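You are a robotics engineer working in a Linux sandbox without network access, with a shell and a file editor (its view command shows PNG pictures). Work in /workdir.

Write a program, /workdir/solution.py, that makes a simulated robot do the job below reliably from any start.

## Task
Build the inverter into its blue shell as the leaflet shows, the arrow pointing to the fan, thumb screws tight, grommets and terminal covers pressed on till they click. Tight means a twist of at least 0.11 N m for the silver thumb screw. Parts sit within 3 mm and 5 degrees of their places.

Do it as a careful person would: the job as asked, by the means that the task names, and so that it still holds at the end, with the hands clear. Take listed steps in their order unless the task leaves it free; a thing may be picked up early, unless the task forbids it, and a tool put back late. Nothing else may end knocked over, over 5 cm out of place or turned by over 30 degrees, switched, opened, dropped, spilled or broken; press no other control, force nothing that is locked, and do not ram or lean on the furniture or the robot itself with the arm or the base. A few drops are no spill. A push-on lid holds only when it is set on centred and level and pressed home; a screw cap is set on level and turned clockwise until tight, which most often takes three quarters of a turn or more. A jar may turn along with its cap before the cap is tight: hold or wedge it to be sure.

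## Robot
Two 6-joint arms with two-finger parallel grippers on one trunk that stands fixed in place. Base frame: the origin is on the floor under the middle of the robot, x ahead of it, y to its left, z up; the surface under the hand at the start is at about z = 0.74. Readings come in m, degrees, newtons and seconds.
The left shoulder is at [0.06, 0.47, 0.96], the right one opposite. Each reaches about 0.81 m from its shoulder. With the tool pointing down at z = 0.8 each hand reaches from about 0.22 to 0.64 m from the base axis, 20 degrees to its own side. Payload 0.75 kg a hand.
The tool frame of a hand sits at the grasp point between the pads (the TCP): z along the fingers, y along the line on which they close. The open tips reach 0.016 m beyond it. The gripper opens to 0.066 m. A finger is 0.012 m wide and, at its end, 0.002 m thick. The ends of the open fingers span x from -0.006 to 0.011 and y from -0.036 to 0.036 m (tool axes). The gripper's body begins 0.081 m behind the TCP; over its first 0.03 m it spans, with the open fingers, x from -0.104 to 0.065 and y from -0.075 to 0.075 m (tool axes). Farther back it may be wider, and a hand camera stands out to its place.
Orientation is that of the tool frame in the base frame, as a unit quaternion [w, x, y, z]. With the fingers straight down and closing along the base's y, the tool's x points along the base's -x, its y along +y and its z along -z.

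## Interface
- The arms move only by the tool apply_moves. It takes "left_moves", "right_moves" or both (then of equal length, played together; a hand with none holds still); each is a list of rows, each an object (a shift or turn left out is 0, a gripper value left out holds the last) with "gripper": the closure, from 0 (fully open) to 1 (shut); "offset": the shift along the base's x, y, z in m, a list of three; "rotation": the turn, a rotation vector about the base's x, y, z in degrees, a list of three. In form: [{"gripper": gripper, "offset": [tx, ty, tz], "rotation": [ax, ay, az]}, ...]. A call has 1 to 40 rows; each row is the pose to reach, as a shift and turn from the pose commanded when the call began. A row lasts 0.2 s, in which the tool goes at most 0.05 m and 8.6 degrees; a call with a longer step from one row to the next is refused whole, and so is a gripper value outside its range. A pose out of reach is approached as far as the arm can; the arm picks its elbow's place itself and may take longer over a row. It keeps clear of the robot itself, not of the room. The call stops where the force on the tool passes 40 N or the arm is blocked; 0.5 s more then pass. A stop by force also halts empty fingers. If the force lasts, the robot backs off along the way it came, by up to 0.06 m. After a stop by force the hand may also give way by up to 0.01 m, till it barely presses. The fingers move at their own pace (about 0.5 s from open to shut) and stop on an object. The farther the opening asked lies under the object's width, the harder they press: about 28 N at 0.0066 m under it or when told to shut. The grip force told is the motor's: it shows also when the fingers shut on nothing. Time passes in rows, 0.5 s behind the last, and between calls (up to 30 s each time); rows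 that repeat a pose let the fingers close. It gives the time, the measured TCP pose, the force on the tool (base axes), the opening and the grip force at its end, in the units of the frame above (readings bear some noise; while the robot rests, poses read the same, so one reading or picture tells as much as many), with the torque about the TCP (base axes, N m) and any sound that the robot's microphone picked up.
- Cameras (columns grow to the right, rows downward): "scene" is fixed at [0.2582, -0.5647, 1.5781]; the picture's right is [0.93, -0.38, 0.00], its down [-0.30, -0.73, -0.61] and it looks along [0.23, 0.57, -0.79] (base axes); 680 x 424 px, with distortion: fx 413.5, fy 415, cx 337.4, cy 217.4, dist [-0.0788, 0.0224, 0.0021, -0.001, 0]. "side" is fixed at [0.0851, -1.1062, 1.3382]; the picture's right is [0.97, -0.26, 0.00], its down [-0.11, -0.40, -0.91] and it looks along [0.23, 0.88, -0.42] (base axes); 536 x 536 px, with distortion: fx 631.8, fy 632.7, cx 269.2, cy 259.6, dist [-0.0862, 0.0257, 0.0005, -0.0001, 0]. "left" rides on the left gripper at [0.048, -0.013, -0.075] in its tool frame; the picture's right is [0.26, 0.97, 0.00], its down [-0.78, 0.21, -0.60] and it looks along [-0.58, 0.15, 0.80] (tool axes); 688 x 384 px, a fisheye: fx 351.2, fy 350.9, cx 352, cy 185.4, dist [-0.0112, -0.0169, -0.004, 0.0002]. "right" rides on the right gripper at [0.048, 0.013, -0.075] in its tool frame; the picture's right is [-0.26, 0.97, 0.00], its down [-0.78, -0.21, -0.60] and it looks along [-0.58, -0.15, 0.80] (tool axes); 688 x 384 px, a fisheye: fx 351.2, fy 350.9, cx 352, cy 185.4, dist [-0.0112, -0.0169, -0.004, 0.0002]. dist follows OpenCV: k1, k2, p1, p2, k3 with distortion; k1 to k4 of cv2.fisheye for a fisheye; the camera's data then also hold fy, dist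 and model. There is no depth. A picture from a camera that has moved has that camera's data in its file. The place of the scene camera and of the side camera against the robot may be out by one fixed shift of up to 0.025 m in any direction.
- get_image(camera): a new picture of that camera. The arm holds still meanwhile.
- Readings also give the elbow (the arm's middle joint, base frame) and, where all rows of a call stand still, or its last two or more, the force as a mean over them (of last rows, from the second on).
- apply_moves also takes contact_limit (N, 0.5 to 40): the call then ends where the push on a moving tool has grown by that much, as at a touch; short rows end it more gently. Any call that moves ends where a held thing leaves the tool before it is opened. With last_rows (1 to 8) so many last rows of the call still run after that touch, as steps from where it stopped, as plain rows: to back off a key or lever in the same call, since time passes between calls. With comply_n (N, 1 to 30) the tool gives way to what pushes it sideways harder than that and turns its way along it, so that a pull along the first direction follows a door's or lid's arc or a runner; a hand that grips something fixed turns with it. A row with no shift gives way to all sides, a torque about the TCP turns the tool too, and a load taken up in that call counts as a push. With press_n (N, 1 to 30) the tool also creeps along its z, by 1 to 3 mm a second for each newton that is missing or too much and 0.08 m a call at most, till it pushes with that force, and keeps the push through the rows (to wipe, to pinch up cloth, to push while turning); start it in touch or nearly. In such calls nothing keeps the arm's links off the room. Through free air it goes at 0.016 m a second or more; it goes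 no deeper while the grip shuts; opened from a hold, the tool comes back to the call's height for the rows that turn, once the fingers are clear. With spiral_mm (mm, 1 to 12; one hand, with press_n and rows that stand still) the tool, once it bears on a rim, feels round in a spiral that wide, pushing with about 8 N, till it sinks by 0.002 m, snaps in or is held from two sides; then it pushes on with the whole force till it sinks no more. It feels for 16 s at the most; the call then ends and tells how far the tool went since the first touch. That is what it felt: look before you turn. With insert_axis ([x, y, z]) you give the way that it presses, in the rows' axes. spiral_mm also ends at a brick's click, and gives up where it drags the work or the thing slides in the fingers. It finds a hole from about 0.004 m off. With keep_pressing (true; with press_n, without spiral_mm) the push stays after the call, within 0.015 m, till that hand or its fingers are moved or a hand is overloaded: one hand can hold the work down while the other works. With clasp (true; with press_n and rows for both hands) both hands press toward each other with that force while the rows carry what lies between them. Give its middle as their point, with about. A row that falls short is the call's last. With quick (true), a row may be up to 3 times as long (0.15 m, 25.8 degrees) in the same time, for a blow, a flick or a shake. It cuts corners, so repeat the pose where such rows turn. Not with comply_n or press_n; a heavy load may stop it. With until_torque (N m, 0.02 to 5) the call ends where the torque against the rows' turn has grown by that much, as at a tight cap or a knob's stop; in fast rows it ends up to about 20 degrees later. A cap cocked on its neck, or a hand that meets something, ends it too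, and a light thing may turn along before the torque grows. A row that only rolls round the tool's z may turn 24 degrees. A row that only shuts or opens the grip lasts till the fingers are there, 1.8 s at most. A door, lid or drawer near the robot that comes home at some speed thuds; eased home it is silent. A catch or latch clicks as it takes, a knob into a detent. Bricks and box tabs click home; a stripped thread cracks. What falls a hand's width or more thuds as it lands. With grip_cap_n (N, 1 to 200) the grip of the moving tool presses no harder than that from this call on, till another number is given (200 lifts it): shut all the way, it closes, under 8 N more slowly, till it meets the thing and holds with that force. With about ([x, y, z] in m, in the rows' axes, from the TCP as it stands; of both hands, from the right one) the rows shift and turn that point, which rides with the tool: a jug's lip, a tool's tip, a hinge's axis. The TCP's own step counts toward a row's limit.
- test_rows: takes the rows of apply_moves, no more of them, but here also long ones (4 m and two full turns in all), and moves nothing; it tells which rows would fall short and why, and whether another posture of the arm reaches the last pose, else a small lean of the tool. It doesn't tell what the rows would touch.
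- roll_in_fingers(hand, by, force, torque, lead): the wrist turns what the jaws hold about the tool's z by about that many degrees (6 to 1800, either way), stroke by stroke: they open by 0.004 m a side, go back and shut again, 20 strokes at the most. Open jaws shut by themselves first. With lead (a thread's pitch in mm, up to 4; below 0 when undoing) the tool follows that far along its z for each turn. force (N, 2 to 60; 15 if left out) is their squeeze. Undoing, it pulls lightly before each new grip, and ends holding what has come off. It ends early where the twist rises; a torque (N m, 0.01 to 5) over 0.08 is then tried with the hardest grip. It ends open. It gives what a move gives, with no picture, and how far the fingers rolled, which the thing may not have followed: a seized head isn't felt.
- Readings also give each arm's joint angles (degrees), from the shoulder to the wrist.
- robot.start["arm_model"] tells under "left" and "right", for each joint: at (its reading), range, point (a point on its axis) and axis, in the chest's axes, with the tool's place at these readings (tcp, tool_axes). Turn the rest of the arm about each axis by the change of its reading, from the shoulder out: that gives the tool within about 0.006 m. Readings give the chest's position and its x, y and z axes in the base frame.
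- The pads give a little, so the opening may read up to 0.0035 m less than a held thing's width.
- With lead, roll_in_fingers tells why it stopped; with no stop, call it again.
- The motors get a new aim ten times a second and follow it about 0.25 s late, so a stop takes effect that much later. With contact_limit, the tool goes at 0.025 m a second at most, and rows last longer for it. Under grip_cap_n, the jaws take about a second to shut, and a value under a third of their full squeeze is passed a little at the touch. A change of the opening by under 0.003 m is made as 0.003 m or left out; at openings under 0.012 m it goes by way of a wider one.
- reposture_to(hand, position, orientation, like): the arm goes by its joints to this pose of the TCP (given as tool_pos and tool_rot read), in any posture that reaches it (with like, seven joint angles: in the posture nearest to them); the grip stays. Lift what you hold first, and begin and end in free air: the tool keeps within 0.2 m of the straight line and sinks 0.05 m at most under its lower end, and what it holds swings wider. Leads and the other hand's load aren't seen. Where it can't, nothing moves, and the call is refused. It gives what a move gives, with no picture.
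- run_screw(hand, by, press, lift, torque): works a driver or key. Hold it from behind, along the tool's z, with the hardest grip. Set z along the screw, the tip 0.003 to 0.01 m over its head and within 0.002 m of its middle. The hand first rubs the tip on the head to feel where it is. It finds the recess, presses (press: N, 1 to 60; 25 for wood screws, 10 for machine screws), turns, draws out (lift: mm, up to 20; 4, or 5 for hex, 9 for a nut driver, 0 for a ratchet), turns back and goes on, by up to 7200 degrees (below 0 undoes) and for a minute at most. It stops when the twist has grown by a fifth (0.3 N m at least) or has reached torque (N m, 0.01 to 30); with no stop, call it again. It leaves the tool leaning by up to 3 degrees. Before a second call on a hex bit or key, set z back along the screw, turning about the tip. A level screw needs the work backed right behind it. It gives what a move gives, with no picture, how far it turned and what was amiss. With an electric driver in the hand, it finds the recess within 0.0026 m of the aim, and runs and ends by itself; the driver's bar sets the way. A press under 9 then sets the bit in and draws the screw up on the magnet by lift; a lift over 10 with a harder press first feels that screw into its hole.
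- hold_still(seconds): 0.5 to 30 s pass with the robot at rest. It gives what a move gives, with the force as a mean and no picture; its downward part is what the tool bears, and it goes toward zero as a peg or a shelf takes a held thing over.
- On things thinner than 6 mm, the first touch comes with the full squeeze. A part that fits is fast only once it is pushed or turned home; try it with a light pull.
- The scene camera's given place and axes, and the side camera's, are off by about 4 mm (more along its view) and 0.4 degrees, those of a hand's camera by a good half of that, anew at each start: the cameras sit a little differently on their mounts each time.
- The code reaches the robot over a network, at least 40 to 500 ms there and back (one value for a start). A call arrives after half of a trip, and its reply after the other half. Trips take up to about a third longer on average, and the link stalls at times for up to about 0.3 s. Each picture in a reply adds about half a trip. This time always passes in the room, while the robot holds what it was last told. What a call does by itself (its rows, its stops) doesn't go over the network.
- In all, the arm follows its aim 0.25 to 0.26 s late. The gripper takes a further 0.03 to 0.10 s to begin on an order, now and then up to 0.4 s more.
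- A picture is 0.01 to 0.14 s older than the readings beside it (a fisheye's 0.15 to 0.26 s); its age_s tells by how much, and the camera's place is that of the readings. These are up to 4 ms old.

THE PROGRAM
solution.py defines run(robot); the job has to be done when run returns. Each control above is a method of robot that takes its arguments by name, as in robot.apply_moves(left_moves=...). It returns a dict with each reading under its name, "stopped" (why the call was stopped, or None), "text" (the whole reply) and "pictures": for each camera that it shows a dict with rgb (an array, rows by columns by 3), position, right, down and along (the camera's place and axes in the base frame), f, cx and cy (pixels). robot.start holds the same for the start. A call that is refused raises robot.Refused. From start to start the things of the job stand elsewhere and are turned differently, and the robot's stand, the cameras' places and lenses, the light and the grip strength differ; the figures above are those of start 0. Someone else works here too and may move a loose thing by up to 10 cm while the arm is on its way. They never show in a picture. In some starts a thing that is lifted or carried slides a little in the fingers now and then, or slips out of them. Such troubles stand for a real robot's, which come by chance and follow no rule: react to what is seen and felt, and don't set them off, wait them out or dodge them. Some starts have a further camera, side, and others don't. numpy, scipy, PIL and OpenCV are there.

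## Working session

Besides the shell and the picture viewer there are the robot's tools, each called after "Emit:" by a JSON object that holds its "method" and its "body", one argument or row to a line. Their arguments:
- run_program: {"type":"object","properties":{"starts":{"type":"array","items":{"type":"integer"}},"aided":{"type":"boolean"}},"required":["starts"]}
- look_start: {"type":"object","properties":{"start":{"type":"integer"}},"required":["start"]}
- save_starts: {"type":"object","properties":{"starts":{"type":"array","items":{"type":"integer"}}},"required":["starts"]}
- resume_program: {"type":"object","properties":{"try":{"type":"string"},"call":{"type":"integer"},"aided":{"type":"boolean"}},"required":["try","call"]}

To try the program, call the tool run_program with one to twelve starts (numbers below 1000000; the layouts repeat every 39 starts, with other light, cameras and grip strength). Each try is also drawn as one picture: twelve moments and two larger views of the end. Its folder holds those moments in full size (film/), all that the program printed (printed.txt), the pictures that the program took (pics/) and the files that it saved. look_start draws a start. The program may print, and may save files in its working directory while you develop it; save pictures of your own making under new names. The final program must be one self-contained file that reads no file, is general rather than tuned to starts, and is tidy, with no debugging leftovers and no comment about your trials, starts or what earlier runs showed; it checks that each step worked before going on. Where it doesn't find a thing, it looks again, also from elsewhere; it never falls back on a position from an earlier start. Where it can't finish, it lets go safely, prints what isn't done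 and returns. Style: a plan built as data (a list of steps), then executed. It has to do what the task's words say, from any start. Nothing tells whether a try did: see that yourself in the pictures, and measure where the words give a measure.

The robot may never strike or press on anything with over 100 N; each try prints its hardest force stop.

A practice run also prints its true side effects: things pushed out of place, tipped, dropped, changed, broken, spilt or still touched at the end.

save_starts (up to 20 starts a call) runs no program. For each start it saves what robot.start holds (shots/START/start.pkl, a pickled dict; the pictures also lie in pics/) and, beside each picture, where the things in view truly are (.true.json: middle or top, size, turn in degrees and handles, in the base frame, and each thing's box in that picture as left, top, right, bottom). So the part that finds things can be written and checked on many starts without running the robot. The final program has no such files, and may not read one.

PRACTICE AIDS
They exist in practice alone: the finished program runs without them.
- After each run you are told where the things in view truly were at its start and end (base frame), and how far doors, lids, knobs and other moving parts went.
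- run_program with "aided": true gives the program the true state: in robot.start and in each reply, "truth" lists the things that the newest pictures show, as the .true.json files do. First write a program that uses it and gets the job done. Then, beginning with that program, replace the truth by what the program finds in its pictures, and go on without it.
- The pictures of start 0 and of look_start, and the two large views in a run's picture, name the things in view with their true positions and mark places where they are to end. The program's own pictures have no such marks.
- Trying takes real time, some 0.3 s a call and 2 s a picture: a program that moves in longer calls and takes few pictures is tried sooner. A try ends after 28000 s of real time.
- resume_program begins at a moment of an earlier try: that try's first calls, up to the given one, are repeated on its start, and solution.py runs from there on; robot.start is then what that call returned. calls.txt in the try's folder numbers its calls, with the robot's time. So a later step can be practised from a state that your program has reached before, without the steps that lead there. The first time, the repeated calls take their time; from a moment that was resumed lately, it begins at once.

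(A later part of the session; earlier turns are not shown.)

View /workdir/v/a.png

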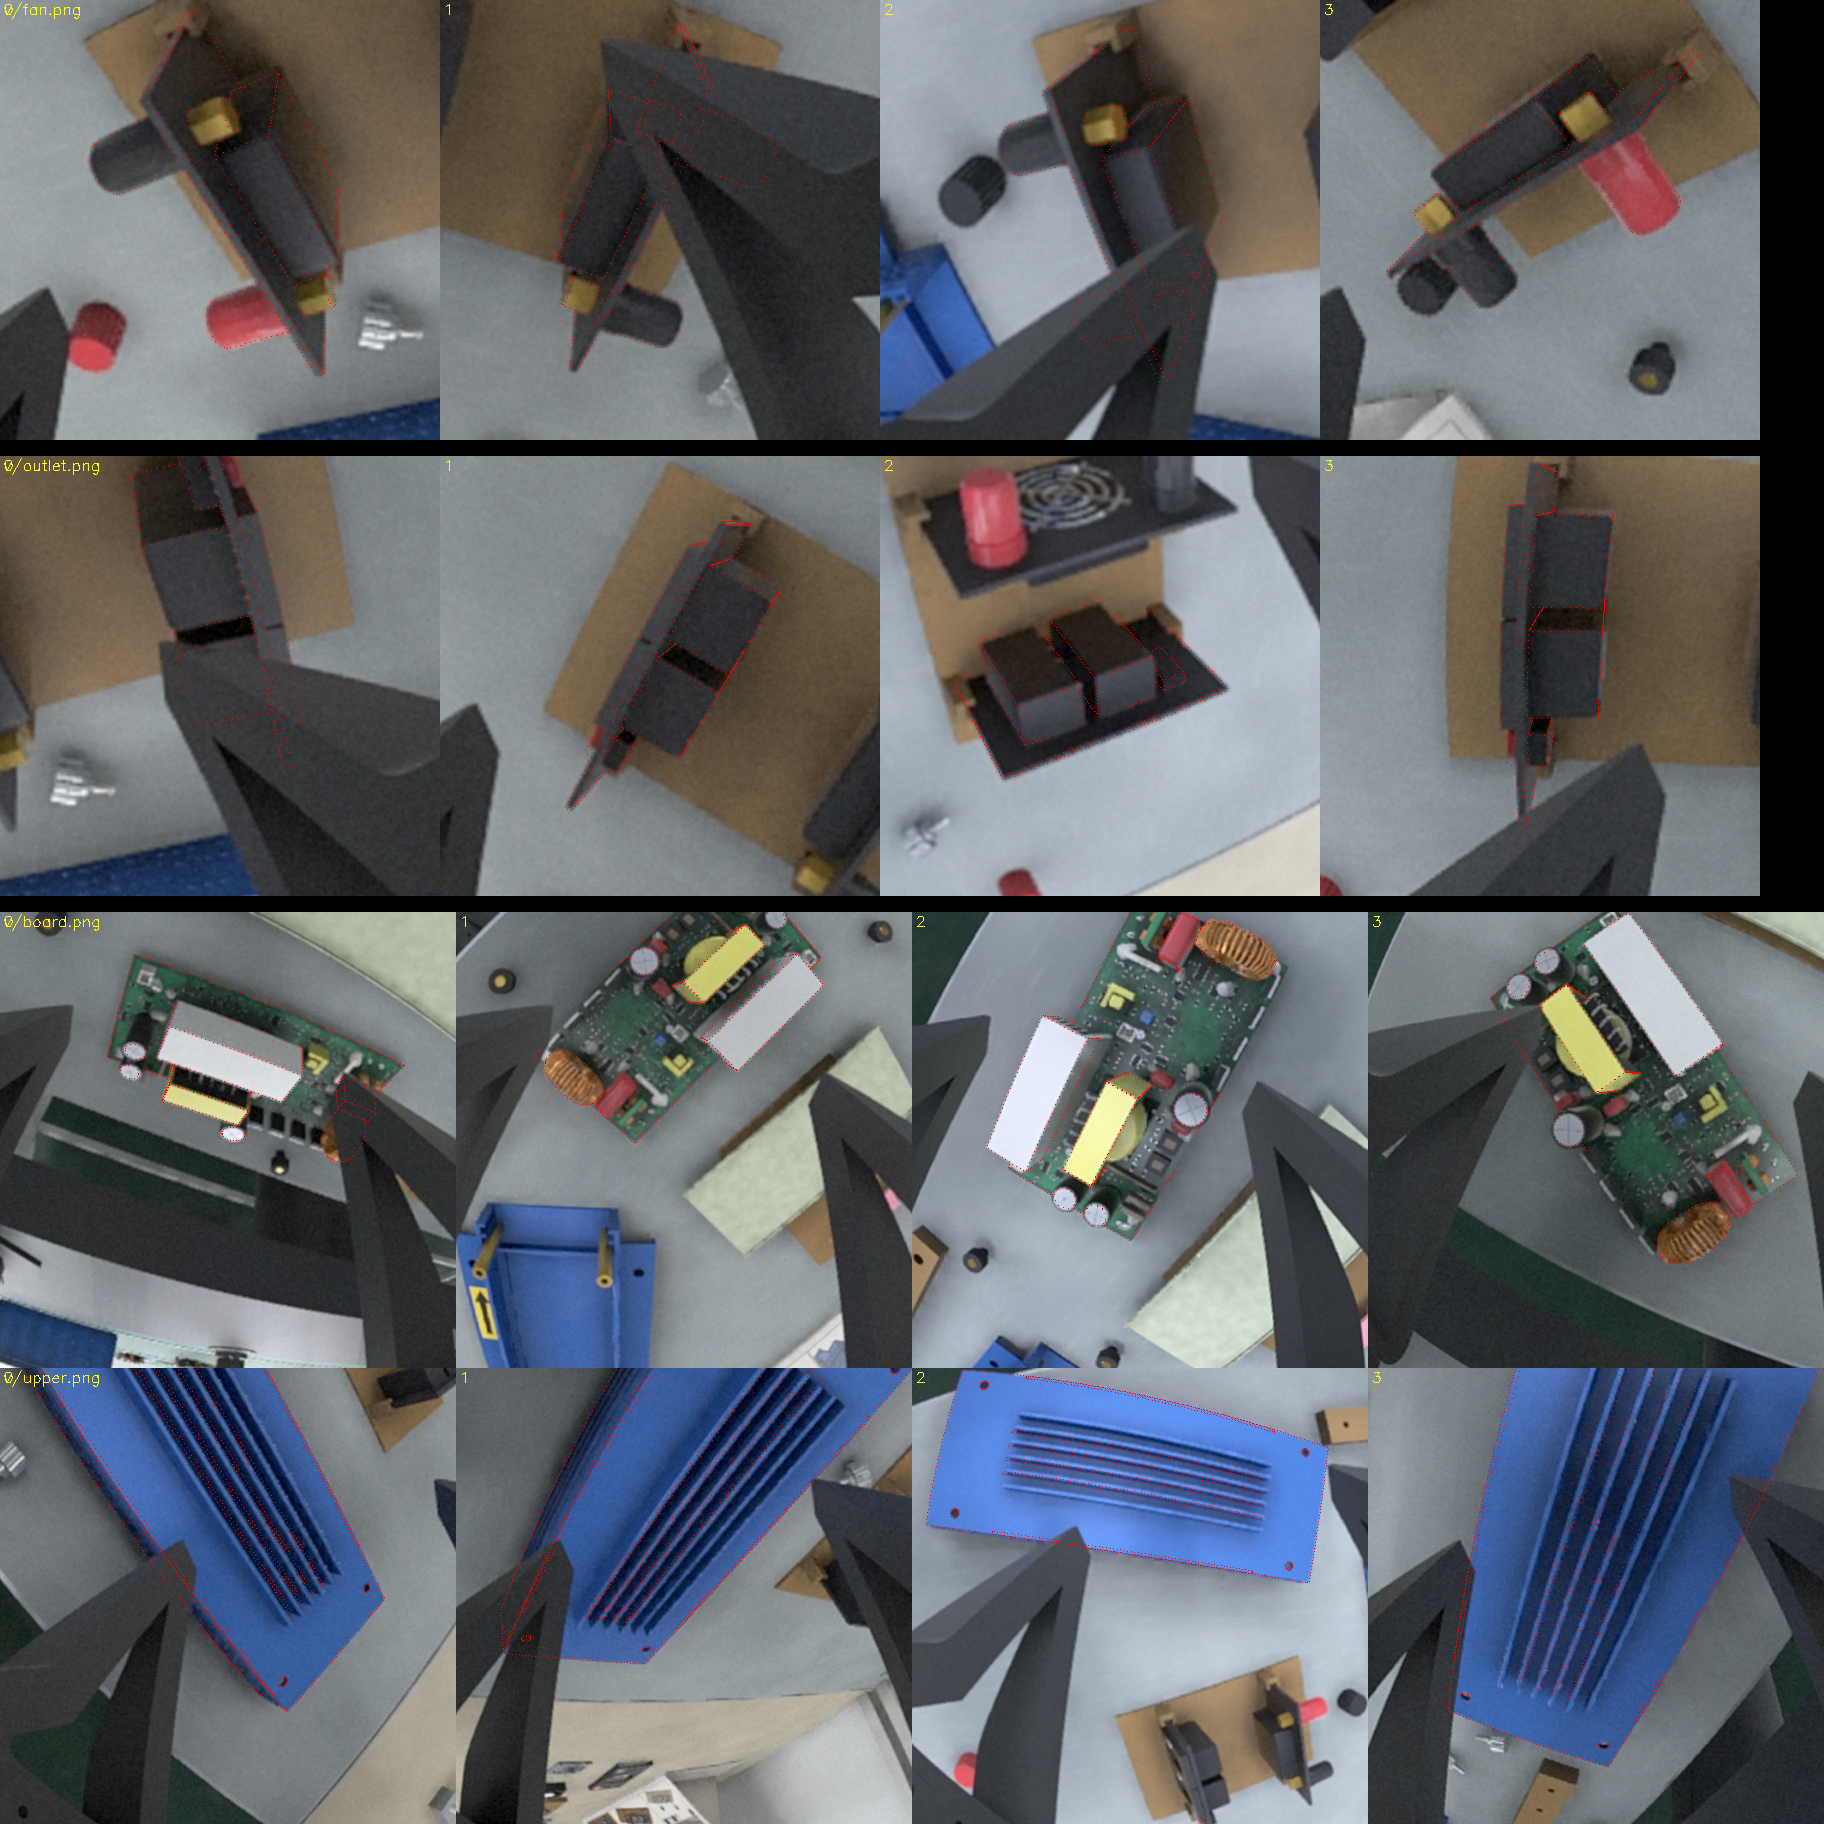

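```bash
cd /workdir && ls -la . src exp && cat build.py
```

```text
.:
total 2146788
drwxr-xr-x 10 agent agent      4096 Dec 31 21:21 .
drwxr-xr-x 22 root  root       4096 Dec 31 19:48 ..
-rw-r--r--  1 agent agent       898 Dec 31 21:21 Pboard.pkl
-rw-r--r--  1 agent agent       148 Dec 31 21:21 Pcover.pkl
-rw-r--r--  1 agent agent       384 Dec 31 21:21 Pfan.pkl
-rw-r--r--  1 agent agent       232 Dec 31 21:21 Pgrommet.pkl
-rw-r--r--  1 agent agent       188 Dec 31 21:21 Pliner.pkl
-rw-r--r--  1 agent agent       579 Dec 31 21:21 Poutlet.pkl
-rw-r--r--  1 agent agent       154 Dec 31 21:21 Ppad.pkl
-rw-r--r--  1 agent agent       759 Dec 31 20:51 Pshell.pkl
-rw-r--r--  1 agent agent       298 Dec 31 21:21 Pupper.pkl
-rw-r--r--  1 agent agent 207848799 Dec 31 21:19 V010.pkl
drwxr-xr-x  2 agent agent      4096 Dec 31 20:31 __pycache__
-rw-r--r--  1 agent agent       578 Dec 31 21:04 build.py
-rw-r--r--  1 agent agent       770 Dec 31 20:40 c0.pkl
-rw-r--r--  1 agent agent      5751 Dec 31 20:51 dev.py
-rw-r--r--  1 agent agent       818 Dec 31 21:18 dev2.py
-rw-r--r--  1 agent agent    146129 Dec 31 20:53 err.pkl
drwxr-xr-x  2 agent agent      4096 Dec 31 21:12 exp
-rw-r--r--  1 agent agent      3422 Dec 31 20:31 kin0.py
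-rw-r--r--  1 agent agent      5311 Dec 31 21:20 mk.py
-rw-r--r--  1 agent agent       853 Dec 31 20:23 mont.py
-rw-r--r--  1 agent agent 167295512 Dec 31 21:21 obs_board.pkl
-rw-r--r--  1 agent agent  16386875 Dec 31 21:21 obs_cover.pkl
-rw-r--r--  1 agent agent 287782811 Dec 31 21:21 obs_fan.pkl
-rw-r--r--  1 agent agent  96467551 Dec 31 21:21 obs_grommet.pkl
-rw-r--r--  1 agent agent  95937863 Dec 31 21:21 obs_liner.pkl
-rw-r--r--  1 agent agent 283642373 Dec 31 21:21 obs_outlet.pkl
-rw-r--r--  1 agent agent  40172750 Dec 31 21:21 obs_pad.pkl
-rw-r--r--  1 agent agent 858885586 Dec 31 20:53 obs_shell.pkl
-rw-r--r--  1 agent agent 143509634 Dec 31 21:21 obs_upper.pkl
drwxr-xr-x  2 agent agent      4096 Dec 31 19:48 pics
drwxr-xr-x 18 agent agent      4096 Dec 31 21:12 runs
drwxr-xr-x 41 agent agent      4096 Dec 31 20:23 shots
-rw-r--r--  1 agent agent     26165 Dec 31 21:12 solution.py
drwxr-xr-x  2 agent agent      4096 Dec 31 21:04 src
drwxr-xr-x  3 agent agent      4096 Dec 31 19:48 start0
-rw-r--r--  1 agent agent       256 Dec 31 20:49 t1.py
-rw-r--r--  1 agent agent       855 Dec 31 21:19 t10.py
-rw-r--r--  1 agent agent       913 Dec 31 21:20 t11.py
-rw-r--r--  1 agent agent      1798 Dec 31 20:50 t2.py
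-rw-r--r--  1 agent agent      1336 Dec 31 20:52 t3.py
-rw-r--r--  1 agent agent      1817 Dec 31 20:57 t4.py
-rw-r--r--  1 agent agent      1259 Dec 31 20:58 t5.py
-rw-r--r--  1 agent agent       519 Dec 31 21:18 t6.py
-rw-r--r--  1 agent agent      1307 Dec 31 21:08 t7.py
-rw-r--r--  1 agent agent      1204 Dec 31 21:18 t8.py
-rw-r--r--  1 agent agent      1832 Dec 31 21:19 t9.py
-rw-r--r--  1 agent agent       874 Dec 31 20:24 tab.py
drwxr-xr-x  2 agent agent      4096 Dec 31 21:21 v

exp:
total 20
drwxr-xr-x  2 agent agent 4096 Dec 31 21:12 .
drwxr-xr-x 10 agent agent 4096 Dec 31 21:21 ..
-rw-r--r--  1 agent agent 3133 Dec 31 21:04 fine.py
-rw-r--r--  1 agent agent 1559 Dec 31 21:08 jit.py
-rw-r--r--  1 agent agent 3788 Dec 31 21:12 views.py

src:
total 44
drwxr-xr-x  2 agent agent 4096 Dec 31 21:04 .
drwxr-xr-x 10 agent agent 4096 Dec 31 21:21 ..
-rw-r--r--  1 agent agent 1919 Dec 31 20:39 a_geom.py
-rw-r--r--  1 agent agent 3771 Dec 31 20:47 b_model.py
-rw-r--r--  1 agent agent 4490 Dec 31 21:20 c_view.py
-rw-r--r--  1 agent agent 5432 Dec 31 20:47 d_fit.py
-rw-r--r--  1 agent agent 1108 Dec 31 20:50 e_parts.py
-rw-r--r--  1 agent agent 5671 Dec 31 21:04 f_arm.py
import sys,glob
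"""build.py [extra files]: concatenates src/*.py (all, or those before the letter given as -x) and extras into solution.py"""
args=sys.argv[1:]; upto='z'
if args and args[0].startswith('-'): upto=args.pop(0)[1]
s=''.join(open(f).read() for f in sorted(glob.glob('/workdir/src/*.py')) if f.split('/')[-1][0]<=upto)
for a in args: s+='\n\n'+open(a).read()
if args: s='import os; os.environ["OMP_NUM_THREADS"]=os.environ["OPENBLAS_NUM_THREADS"]="1"\n'+s
open('/workdir/solution.py','w').write(s); compile(s,'solution.py','exec'); print(len(s.splitlines()),'lines')
```

```bash
cd /workdir && cat src/a_geom.py src/b_model.py src/c_view.py
```

```text
import itertools
from collections import namedtuple
from functools import cached_property

import cv2
import numpy as np
from scipy.spatial import ConvexHull
from scipy.spatial.transform import Rotation

MM = 0.001
TABLE = 0.74
X, Y, Z = np.eye(3)


# ---------------------------------------------------------------- poses (4 x 4 matrices)

def pose(p=(0, 0, 0), R=None):
    T = np.eye(4)
    T[:3, 3] = p
    if R is not None:
        T[:3, :3] = R
    return T


def shift(x=0.0, y=0.0, z=0.0):
    return pose((x, y, z))


def turn(axis, degrees):
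    a = np.radians(degrees)
    K = skew(axis)
    return pose(R=np.eye(3) + np.sin(a) * K + (1 - np.cos(a)) * K @ K)


def skew(v):
    return np.array([[0, -v[2], v[1]], [v[2], 0, -v[0]], [-v[1], v[0], 0]], float)


def inv(T):
    return pose(-T[:3, :3].T @ T[:3, 3], T[:3, :3].T)


def apply(T, points):
    return np.asarray(points, float) @ T[:3, :3].T + T[:3, 3]


def twist(T):
    """A pose as six numbers: its shift and its rotation vector (radians)."""
    return np.r_[T[:3, 3], cv2.Rodrigues(np.ascontiguousarray(T[:3, :3]))[0].ravel()]


def untwist(v):
    return pose(v[:3], cv2.Rodrigues(np.array(v[3:], float))[0])


def unit(v):
    return v / (np.linalg.norm(v, axis=-1, keepdims=True) + 1e-12)


def norm(v):
    return float(np.linalg.norm(v))


def angle_between(a, b):
    return float(np.degrees(np.arccos(np.clip(unit(a) @ unit(b), -1, 1))))


def gap_between(A, B):
    """How far apart two poses are, in metres and degrees."""
    v = twist(inv(A) @ B)
    return norm(v[:3]), np.degrees(norm(v[3:]))


def heading(v):
    return float(np.degrees(np.arctan2(v[1], v[0])))


def wrap(degrees):
    return (degrees + 180.0) % 360.0 - 180.0


def flat(x, y, yaw=0.0, z=TABLE):
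    return shift(x, y, z) @ turn(Z, yaw)


def blend(A, B, t):
    """The pose a fraction t of the way from A to B."""
    return A @ untwist(t * twist(inv(A) @ B))


# ---------------------------------------------------------------- shapes of things

class Solid:
    """A convex piece of one paint. Edges flatter than `crease` show only in outline."""

    def __init__(self, corners, paint, crease=35, drawn=True):
        self.corners = np.array(corners, float) * MM
        self.paint, self.drawn = paint, drawn
        hull = ConvexHull(self.corners)
        eq = hull.equations
        self.planes = eq[np.unique(eq.round(6), axis=0, return_index=True)[1]]
        self.edges = []
        for i, (face, around) in enumerate(zip(hull.simplices, hull.neighbors)):
            for k, j in enumerate(around):
                bend = eq[i, :3] @ eq[j, :3]
                if j > i and bend < 0.99999:
                    a, b = self.corners[np.delete(face, k)]
                    self.edges.append((a, b, eq[i, :3], eq[j, :3], bend < np.cos(np.radians(crease))))


def box(x, y, z, paint, **more):
    return Solid(list(itertools.product(x, y, z)), paint, **more)


def lathe(centre, profile, paint, axis=2, sides=24, **more):
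    """A turned piece: `profile` lists (place along the axis, radius) in mm."""
    a = np.arange(sides) * 2 * np.pi / sides
    rings = [np.c_[r * np.cos(a), r * np.sin(a), np.full(sides, h)] for h, r in profile]
    return Solid(np.roll(np.vstack(rings), axis + 1, axis=1) + centre, paint, **more)


class Shape:
    """A thing made of solids, with points sampled along its edges."""

    def __init__(self, solids, spacing=2.0):
        self.solids, self.spacing = solids, spacing * MM
        self.planes = np.vstack([s.planes for s in solids])
        self.first = np.cumsum([0] + [len(s.planes) for s in solids[:-1]])
        self.paints = np.array([s.paint for s in solids] + [""])
        self.corners = np.vstack([s.corners for s in solids])

    def depth(self, points):
        """Roughly the distance of each point from the shape; below zero inside it."""
        d = points @ self.planes[:, :3].T + self.planes[:, 3]
        return np.maximum.reduceat(d, self.first, axis=1).min(axis=1)

    def cast(self, eye, rays):
        """For each ray from the eye: how far it gets, the solid it meets (-1 for none), the normal there."""
        height = (self.planes[:, :3] @ eye + self.planes[:, 3]).astype(np.float32)
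        slope = rays.astype(np.float32) @ self.planes[:, :3].T.astype(np.float32)
        slope[np.abs(slope) < 1e-9] = 1e-9
        t = -height / slope
        enter = np.maximum.reduceat(np.where(slope < 0, t, 0), self.first, axis=1)
        leave = np.minimum.reduceat(np.where(slope > 0, t, np.inf), self.first, axis=1)
        enter[enter >= leave] = np.inf
        far = enter.min(axis=1)
        face = np.abs(t - np.minimum(far, 9.0)[:, None]).argmin(axis=1)
        return far, np.where(np.isfinite(far), enter.argmin(axis=1), -1), self.planes[face, :3]

    @cached_property
    def samples(self):
        rows = []
        for k, solid in enumerate(self.solids):
            for a, b, n1, n2, sharp in solid.edges if solid.drawn else ():
                count = max(1, round(norm(b - a) / self.spacing))
                for t in (np.arange(count) + 0.5) / count:
                    rows.append(np.r_[a + t * (b - a), unit(b - a), n1, n2, sharp, k])
        return np.array(rows)

    def outline(self, eye):
        """The edge samples that can be seen from the eye: their rows in `samples`."""
        s = self.samples
        rays = s[:, :3] - eye
        front1, front2 = (rays * s[:, 6:9]).sum(1) < 0, (rays * s[:, 9:12]).sum(1) < 0
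        index = np.flatnonzero(np.where(s[:, 12] > 0, front1 | front2, front1 ^ front2))
        length = np.linalg.norm(rays[index], axis=1)
        return index[self.cast(eye, rays[index] / length[:, None])[0] > length - 0.3 * MM]


# ---------------------------------------------------------------- pictures

class View:
    """A picture with its lens; `T` is the camera's pose in the base frame."""

    def __init__(self, picture, T=None):
        self.rgb = picture["rgb"]
        self.f = np.array([picture["f"], picture.get("fy", picture["f"])])
        self.c = np.array([picture["cx"], picture["cy"]])
        self.dist = np.array(picture.get("dist", np.zeros(5)), float)
        self.fisheye = picture.get("model") == "fisheye"
        self.size = np.array(self.rgb.shape[1::-1])
        axes = np.c_[picture["right"], picture["down"], picture["along"]]
        self.T = pose(picture["position"], Rotation.from_matrix(axes).as_matrix()) if T is None else T
        self.clear = np.ones(self.rgb.shape[:2], np.uint8)

    def pixels(self, P):
        """Where points given in the camera's frame fall in the picture."""
        k = self.dist
        if self.fisheye:
            r = np.hypot(P[..., 0], P[..., 1]) + 1e-12
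            t = np.arctan2(r, P[..., 2])
            u = np.minimum(t, 1.25) ** 2
            bent = t * (1 + u * (k[0] + u * (k[1] + u * (k[2] + u * k[3]))))
            return P[..., :2] * (bent / r)[..., None] * self.f + self.c
        x, y = np.moveaxis(P[..., :2] / np.maximum(P[..., 2:], 1e-3), -1, 0)
        u = np.minimum(x * x + y * y, 1.5)
        g = 1 + u * (k[0] + u * (k[1] + u * k[4]))
        bent = np.stack([x * g + 2 * k[2] * x * y + k[3] * (u + 2 * x * x),
                         y * g + 2 * k[3] * x * y + k[2] * (u + 2 * y * y)], -1)
        return bent * self.f + self.c

    def rays(self, uv):
        """Unit rays in the camera's frame through pixels."""
        K = np.array([[self.f[0], 0, self.c[0]], [0, self.f[1], self.c[1]], [0, 0, 1]])
        undo = cv2.fisheye.undistortPoints if self.fisheye else cv2.undistortPoints
        xy = undo(np.array(uv, float).reshape(-1, 1, 2), K, self.dist).reshape(-1, 2)
        return unit(np.c_[xy, np.ones(len(xy))])

    def project(self, points):
        return self.pixels(apply(inv(self.T), points))

    def on_level(self, uv, z):
        """Where the rays through pixels meet the level z."""
        rays = self.rays(uv) @ self.T[:3, :3].T
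        return self.T[:3, 3] + rays * ((z - self.T[2, 3]) / np.minimum(rays[:, 2:], -1e-3))

    def sample(self, image, uv):
        uv = np.asarray(uv, np.float32)
        uv = uv if uv.ndim == 3 else uv[None]
        return cv2.remap(image, uv[..., 0], uv[..., 1], cv2.INTER_LINEAR)

    @cached_property
    def colour(self):
        """The picture, smoothed and scaled so that the grey bench is about (1, 1, 1)."""
        image = cv2.GaussianBlur(self.rgb.astype(np.float32), (0, 0), 0.7)
        some = image[::4, ::4].reshape(-1, 3)
        bright = some.mean(axis=1)
        grey = (np.ptp(some, axis=1) < 0.22 * bright) & (bright > 0.55 * np.percentile(bright, 85))
        return image / (np.median(some[grey], axis=0) if grey.sum() > 50 else np.float32(140))

    def mask(self, paint, least=0.4):
        return ((likeness(paint, self.colour) > least) & (self.clear > 0)).astype(np.uint8)


# Each paint: its hue (degrees) and how far that may be off, its range of saturation, its range of brightness.
PAINTS = {
    "blue": (221, 12, (0.42, 1.0), (0.12, 9.0)),
    "yellow": (52, 13, (0.35, 1.0), (0.55, 9.0)),
    "brass": (42, 12, (0.2, 1.0), (0.15, 9.0)),
    "wood": (30, 8, (0.38, 1.0), (0.15, 9.0)),
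    "red": (356, 12, (0.50, 1.0), (0.30, 9.0)),
    "pink": (342, 14, (0.17, 0.62), (0.65, 9.0)),
    "green": (140, 32, (0.28, 1.0), (0.10, 9.0)),
    "pale": (66, 26, (0.08, 0.30), (0.75, 9.0)),
    "silver": (0, 180, (0.0, 0.30), (0.3, 9.0)),
    "white": (0, 180, (0.0, 0.20), (1.05, 9.0)),
    "copper": (26, 8, (0.40, 1.0), (0.3, 9.0)),
    "black": (0, 180, (0.0, 0.42), (0.0, 0.52)),
}


def likeness(paint, colour):
    """How well colours (last axis) suit a paint, from 0 to 1."""
    hue, spread, saturation, brightness = PAINTS[paint]
    h, s, v = np.moveaxis(cv2.cvtColor(np.ascontiguousarray(colour, np.float32), cv2.COLOR_RGB2HSV), -1, 0)

    def ramp(x):
        return np.clip(0.5 + x, 0, 1)

    return (ramp((1.5 * spread - np.abs(wrap(h - hue))) / spread)
            * ramp((s - saturation[0]) / (0.5 * saturation[0]) if saturation[0] else 1) * ramp((saturation[1] - s) / 0.15 if saturation[1] < 1 else 1)
            * ramp((v - brightness[0]) / (0.5 * brightness[0]) if brightness[0] else 1) * ramp((brightness[1] - v) / 0.3))
```

```bash
cd /workdir && cat src/d_fit.py src/e_parts.py src/f_arm.py
```

```text
# ---------------------------------------------------------------- fitting a shape to a picture

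Edges = namedtuple("Edges", "index points normals targets weights bold")
Fit = namedtuple("Fit", "T cover seen spread")


def find_edges(view, shape, seen_as, reach, hidden_by=()):
    """Search `reach` pixels to both sides of each visible edge sample for that edge in the picture.

    `seen_as` is the shape's pose in the camera's frame; `hidden_by` lists other (shape, pose) pairs there.
    """
    eye = inv(seen_as)[:3, 3]
    index = shape.outline(eye)
    P = apply(seen_as, shape.samples[index, :3])
    uv = view.pixels(P)
    along = view.pixels(P + 0.1 * MM * shape.samples[index, 3:6] @ seen_as[:3, :3].T) - uv
    normals = unit(along[:, ::-1] * (1, -1))
    keep = (P[:, 2] > 0.01) & ((uv > 3) & (uv < view.size - 4)).all(axis=1)
    if keep.any():
        keep[keep] = view.sample(view.clear, uv[keep])[0] > 0
    for other, T in hidden_by:
        keep &= other.cast(inv(T)[:3, 3], unit(P) @ T[:3, :3])[0] > np.linalg.norm(P, axis=1) - MM
    index, uv, normals = index[keep], uv[keep], normals[keep]
    if not len(index):
        return Edges(index, np.zeros((0, 3)), normals, uv, np.zeros(0), np.zeros(0, bool))

    (far_a, a, face_a), (far_b, b, face_b) = (
        shape.cast(eye, view.rays(uv + side * normals) @ seen_as[:3, :3]) for side in (-1.5, 1.5))
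    paint_a, paint_b = shape.paints[a], shape.paints[b]
    bold = paint_a != paint_b
    creased = (a >= 0) & ((face_a * face_b).sum(axis=1) < 0.85) & (reach <= 2)
    keep = bold | creased
    index, uv, normals, paint_a, paint_b, bold = (x[keep] for x in (index, uv, normals, paint_a, paint_b, bold))
    if not len(index):
        return Edges(index, np.zeros((0, 3)), normals, uv, np.zeros(0), bold)

    steps = np.arange(-reach - 2, reach + 3)
    line = uv[:, None] + steps[:, None] * normals[:, None]
    colour = view.sample(view.colour, line)
    clear = view.sample(view.clear, line) > 0
    change = np.linalg.norm(colour[:, 2:] - colour[:, :-2], axis=2)
    before, here, after = change[:, :-2], change[:, 1:-1], change[:, 2:]
    score = np.tanh(here / 0.12) * ((here >= before) & (here > after) & clear[:, :-4] & clear[:, 4:])
    for paint in set(paint_a[bold]) | set(paint_b[bold]):
        if paint:
            like = likeness(paint, colour)
            for own, other, inner, outer in ((paint_a, paint_b, like[:, :-4], like[:, 4:]),
                                             (paint_b, paint_a, like[:, 4:], like[:, :-4])):
                rows = bold & (own == paint)
                score[rows] *= inner[rows]
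                rows &= other == ""
                score[rows] *= 1 - 0.85 * outer[rows]
    best = (score * np.exp(-0.5 * (steps[2:-2] / (reach + 0.5)) ** 2)).argmax(axis=1)
    pick = np.arange(len(index)), best
    fine = 0.5 * (after[pick] - before[pick]) / np.maximum(2 * here[pick] - before[pick] - after[pick], 1e-6)
    targets = uv + (steps[2:-2][best] + np.clip(fine, -0.5, 0.5))[:, None] * normals
    weights = np.where(score[pick] > 0.12, score[pick], 0) * np.where(bold, 1.0, 0.3)
    return Edges(index, shape.samples[index, :3], normals, targets, weights, bold)


def edge_misfit(view, seen_as, edges):
    """How far each edge lies off in pixels, and how that changes with a twist of the shape."""
    P = apply(seen_as, edges.points)
    uv = view.pixels(P)
    pull = np.stack([((view.pixels(P + 1e-5 * axis) - uv) * edges.normals).sum(axis=1)
                     for axis in seen_as[:3, :3].T], axis=1) / 1e-5
    return ((edges.targets - uv) * edges.normals).sum(axis=1), np.c_[pull, np.cross(edges.points, pull)]


def doubt(mm, degrees):
    """A covariance of a twist from its spreads along and about the three axes."""
    return np.diag(np.r_[np.ones(3) * mm * MM, np.radians(np.ones(3) * degrees)] ** 2)


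def carried(T, covariance):
    """The covariance of a twist in one frame, as seen from the frame in which that has the pose T."""
    A = np.block([[T[:3, :3], skew(T[:3, 3]) @ T[:3, :3]], [np.zeros((3, 3)), T[:3, :3]]])
    return A @ covariance @ A.T


def fit_shape(view, shape, guess, spread, reaches=(14, 10, 6, 4, 2, 2), hidden_by=(), start=None):
    """Fit a shape's pose (base frame) to a picture, given a guess and its covariance in the shape's frame."""
    to_camera = inv(view.T)
    hidden_by = [(other, to_camera @ T) for other, T in hidden_by]
    expected = to_camera @ guess
    seen_as = expected if start is None else to_camera @ start
    prior = information = np.linalg.inv(spread)
    cover = seen = 0
    for reach in reaches:
        edges = find_edges(view, shape, seen_as, reach, hidden_by)
        seen = int(edges.bold.sum())
        if (edges.weights > 0).sum() < 6:
            return Fit(view.T @ seen_as, 0.0, seen, spread)
        for scale in (max(0.5, reach / 2), max(0.5, reach / 4), max(0.5, reach / 6)):
            miss, J = edge_misfit(view, seen_as, edges)
            w = edges.weights / (1 + (miss / scale) ** 2) ** 2 / (1 + scale ** 2)
            information = prior + J.T @ (w[:, None] * J)
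            step = np.linalg.solve(information, J.T @ (w * miss) - prior @ twist(inv(expected) @ seen_as))
            seen_as = seen_as @ untwist(step)
        cover = float(((np.abs(miss) < max(1.0, reach / 3)) & (edges.weights > 0) & edges.bold).sum()) / max(seen, 1)
    return Fit(view.T @ seen_as, cover, seen, np.linalg.inv(information))


# ---------------------------------------------------------------- the hand (tool frame, mm)

def both(make):
    return [make(1), make(-1)]


def finger(side, gap, drawn=True):
    corners = [(9, 0, 16), (-0.9, 0, 16), (9, 1.8, 16), (-0.9, 1.8, 16),
               (20, 4.9, -40), (-19.7, 4.9, -40), (21.6, 21, -40), (-5, 21, -40)]
    return Solid([(x, side * (gap / 2 + y), z) for x, y, z in corners], "black", crease=179, drawn=drawn)


def knuckle(side, gap):
    y = side * (gap / 2 + np.array([6.0, 25.0]))
    root = [(x, side * (gap / 2 + b), z) for x, b, z in
            [(20, 4.9, -38), (-19.5, 4.7, -38), (21.6, 20.6, -38), (-5, 21, -38),
             (23, 6, -55), (-26, 6, -55), (23, 27, -55), (-8, 27, -55),
             (24, 7, -81), (-26, 8, -81), (24, 33, -81), (-8, 33, -81)]]
    return [Solid(root, "black", drawn=False),
            lathe((23, 0, -54), [(y[0], 8.5), (y[1], 9.8)], "black", axis=1, sides=12, drawn=False)]


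def fingers(gap):
    """The two fingers at an opening in mm."""
    return Shape([finger(1, gap), finger(-1, gap)] + knuckle(1, gap) + knuckle(-1, gap), 1.0)


# ---------------------------------------------------------------- the arms

UPPER_ARM, FOREARM, WRIST = np.hypot(0.3, 0.06), 0.3, 0.2
CROOK = np.degrees(np.arctan2(0.06, 0.3))
JOINT_RANGE = np.array([[-170, -100, 6, -165, -100, -170], [170, 68, 170, 165, 122, 170]])
POINTING_DOWN = turn(Y, 180)


class Chain:
    """The geometry of one arm. Joints are in degrees: waist, shoulder, elbow, forearm roll, pitch, roll."""

    def __init__(self, side):
        self.sense = 1 if side == "right" else -1
        self.shoulder = np.array([0.06, -0.47 * self.sense, 0.96])

    def links(self, q):
        """The frames just after each joint, and last the tool's."""
        frames = [pose(self.shoulder) @ turn(Z, self.sense * q[0])]
        for length, axis, angle in ((0, Y, q[1] + CROOK), (UPPER_ARM, Y, q[2] - CROOK), (FOREARM, Z, self.sense * q[3]),
                                    (0, Y, q[4]), (0, Z, self.sense * q[5]), (WRIST, Z, 0)):
            frames.append(frames[-1] @ shift(z=length) @ turn(axis, angle))
        return frames

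    def forward(self, q):
        return self.links(q)[-1]

    def jacobian(self, q):
        """The tool's shift (m) and turn (radians) in base axes for each degree of each joint."""
        *frames, tool = self.links(q)
        axes = np.array([T[:3, 1] if k in (1, 2, 4) else self.sense * T[:3, 2] for k, T in enumerate(frames)])
        arms = tool[:3, 3] - np.array([T[:3, 3] for T in frames])
        return np.radians(np.c_[np.cross(axes, arms), axes].T)

    def solutions(self, T):
        """Both wrist postures that give the tool this pose, whatever the joints' ranges."""
        x, y, z = T[:3, 3] - WRIST * T[:3, 2] - self.shoulder
        span = np.sqrt(x * x + y * y + z * z)
        if not 0.1 < span < UPPER_ARM + FOREARM:
            return []
        waist = np.degrees(np.arctan2(y, x))
        shoulder = np.degrees(np.arctan2(np.hypot(x, y), z)
                              - np.arccos((UPPER_ARM ** 2 + span ** 2 - FOREARM ** 2) / (2 * UPPER_ARM * span))) - CROOK
        elbow = 180 + CROOK - np.degrees(np.arccos((UPPER_ARM ** 2 + FOREARM ** 2 - span ** 2) / (2 * UPPER_ARM * FOREARM)))
        R = (turn(Z, waist) @ turn(Y, shoulder + elbow))[:3, :3].T @ T[:3, :3]
        swing, pitch, roll = np.degrees([np.arctan2(R[1, 2], R[0, 2]), np.arccos(np.clip(R[2, 2], -1, 1)), np.arctan2(R[2, 1], -R[2, 0])])
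        return [np.array([self.sense * waist, shoulder, elbow, self.sense * wrap(swing + flip), sign * pitch, self.sense * wrap(roll + flip)])
                for flip, sign in ((0, 1), (180, -1))]

    def inverse(self, T, like):
        """The joints for a pose that are nearest to `like`, or None where they would be out of range."""
        q = min(self.solutions(T), key=lambda q: np.abs(wrap(q - like)).sum(), default=None)
        return q if q is not None and in_range(q) else None


def in_range(q):
    return bool(((q >= JOINT_RANGE[0]) & (q <= JOINT_RANGE[1])).all())


class Arm(Chain):
    """One arm as it is driven: `q` is where the joints are read, `aim` where they were told to go."""

    def __init__(self, robot, side):
        super().__init__(side)
        self.robot, self.side = robot, side
        self.read(robot.start)
        self.aim = self.q.copy()

    def read(self, reply):
        w, x, y, z = reply[self.side + "_tool_rot"]
        tool = pose(reply[self.side + "_tool_pos"], Rotation.from_quat([x, y, z, w]).as_matrix())
        q = np.delete(reply[self.side + "_joint angles"], 2)
        for _ in range(2):
            J = self.jacobian(q) / np.array([1e-4] * 3 + [1e-3] * 3)[:, None]
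            now = self.forward(q)
            miss = np.r_[(tool - now)[:3, 3] / 1e-4, now[:3, :3] @ twist(inv(now) @ tool)[3:] / 1e-3]
            q = q + np.linalg.solve(J.T @ J + np.eye(6) / 0.1 ** 2, J.T @ miss)
        self.q, self.reply = q, reply
        self.gap = reply[self.side + "_finger_gap"]
        self.force = np.array(reply[self.side + "_contact_force"])

    def lag(self, q, way):
        """How far friction and weight leave the joints from their aim after moving the given way."""
        _, shoulder, elbow, wrist, _, _, tool = self.links(q)
        upper, fore, hand = (abs(np.hypot(*(b[:2, 3] - self.shoulder[:2]))) - abs(np.hypot(*(a[:2, 3] - self.shoulder[:2])))
                             for a, b in ((shoulder, elbow), (elbow, wrist), (wrist, tool)))
        sag = np.array([0, 0.27 + 3.15 * upper + 2.25 * fore + 0.6 * hand, 1.3 * fore - 0.1, 0, 0, 0])
        friction = np.array([0.19, 0.6 + 1.7 * upper + 0.95 * fore + 0.6 * hand, 0.38 + 0.35 * fore, 0.29, 0.32, 0.27])
        return sag - friction * way

    def play(self, aims, closure=None, **options):
        """Send joint aims as rows of tool poses."""
        first = self.forward(self.aim)
        rows = []
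        for T in map(self.forward, aims):
            rows.append({"offset": (T - first)[:3, 3].tolist(),
                         "rotation": np.degrees(twist(T @ inv(first))[3:]).tolist()})
            if closure is not None:
                rows[-1]["gripper"] = closure
        self.read(self.robot.apply_moves(**{self.side + "_moves": rows}, **options))
        self.aim = np.array(aims[-1])
        return self.reply

    def swing_to(self, q):
        """Go to joints far away, through free air."""
        aim = q - self.lag(q, np.sign(q - self.q))
        T = self.forward(aim)
        x, y, z, w = Rotation.from_matrix(T[:3, :3]).as_quat()
        self.read(self.robot.reposture_to(hand=self.side, position=T[:3, 3].tolist(), orientation=[w, x, y, z],
                                          like=np.insert(aim, 2, 0).tolist()))
        self.aim = aim
```

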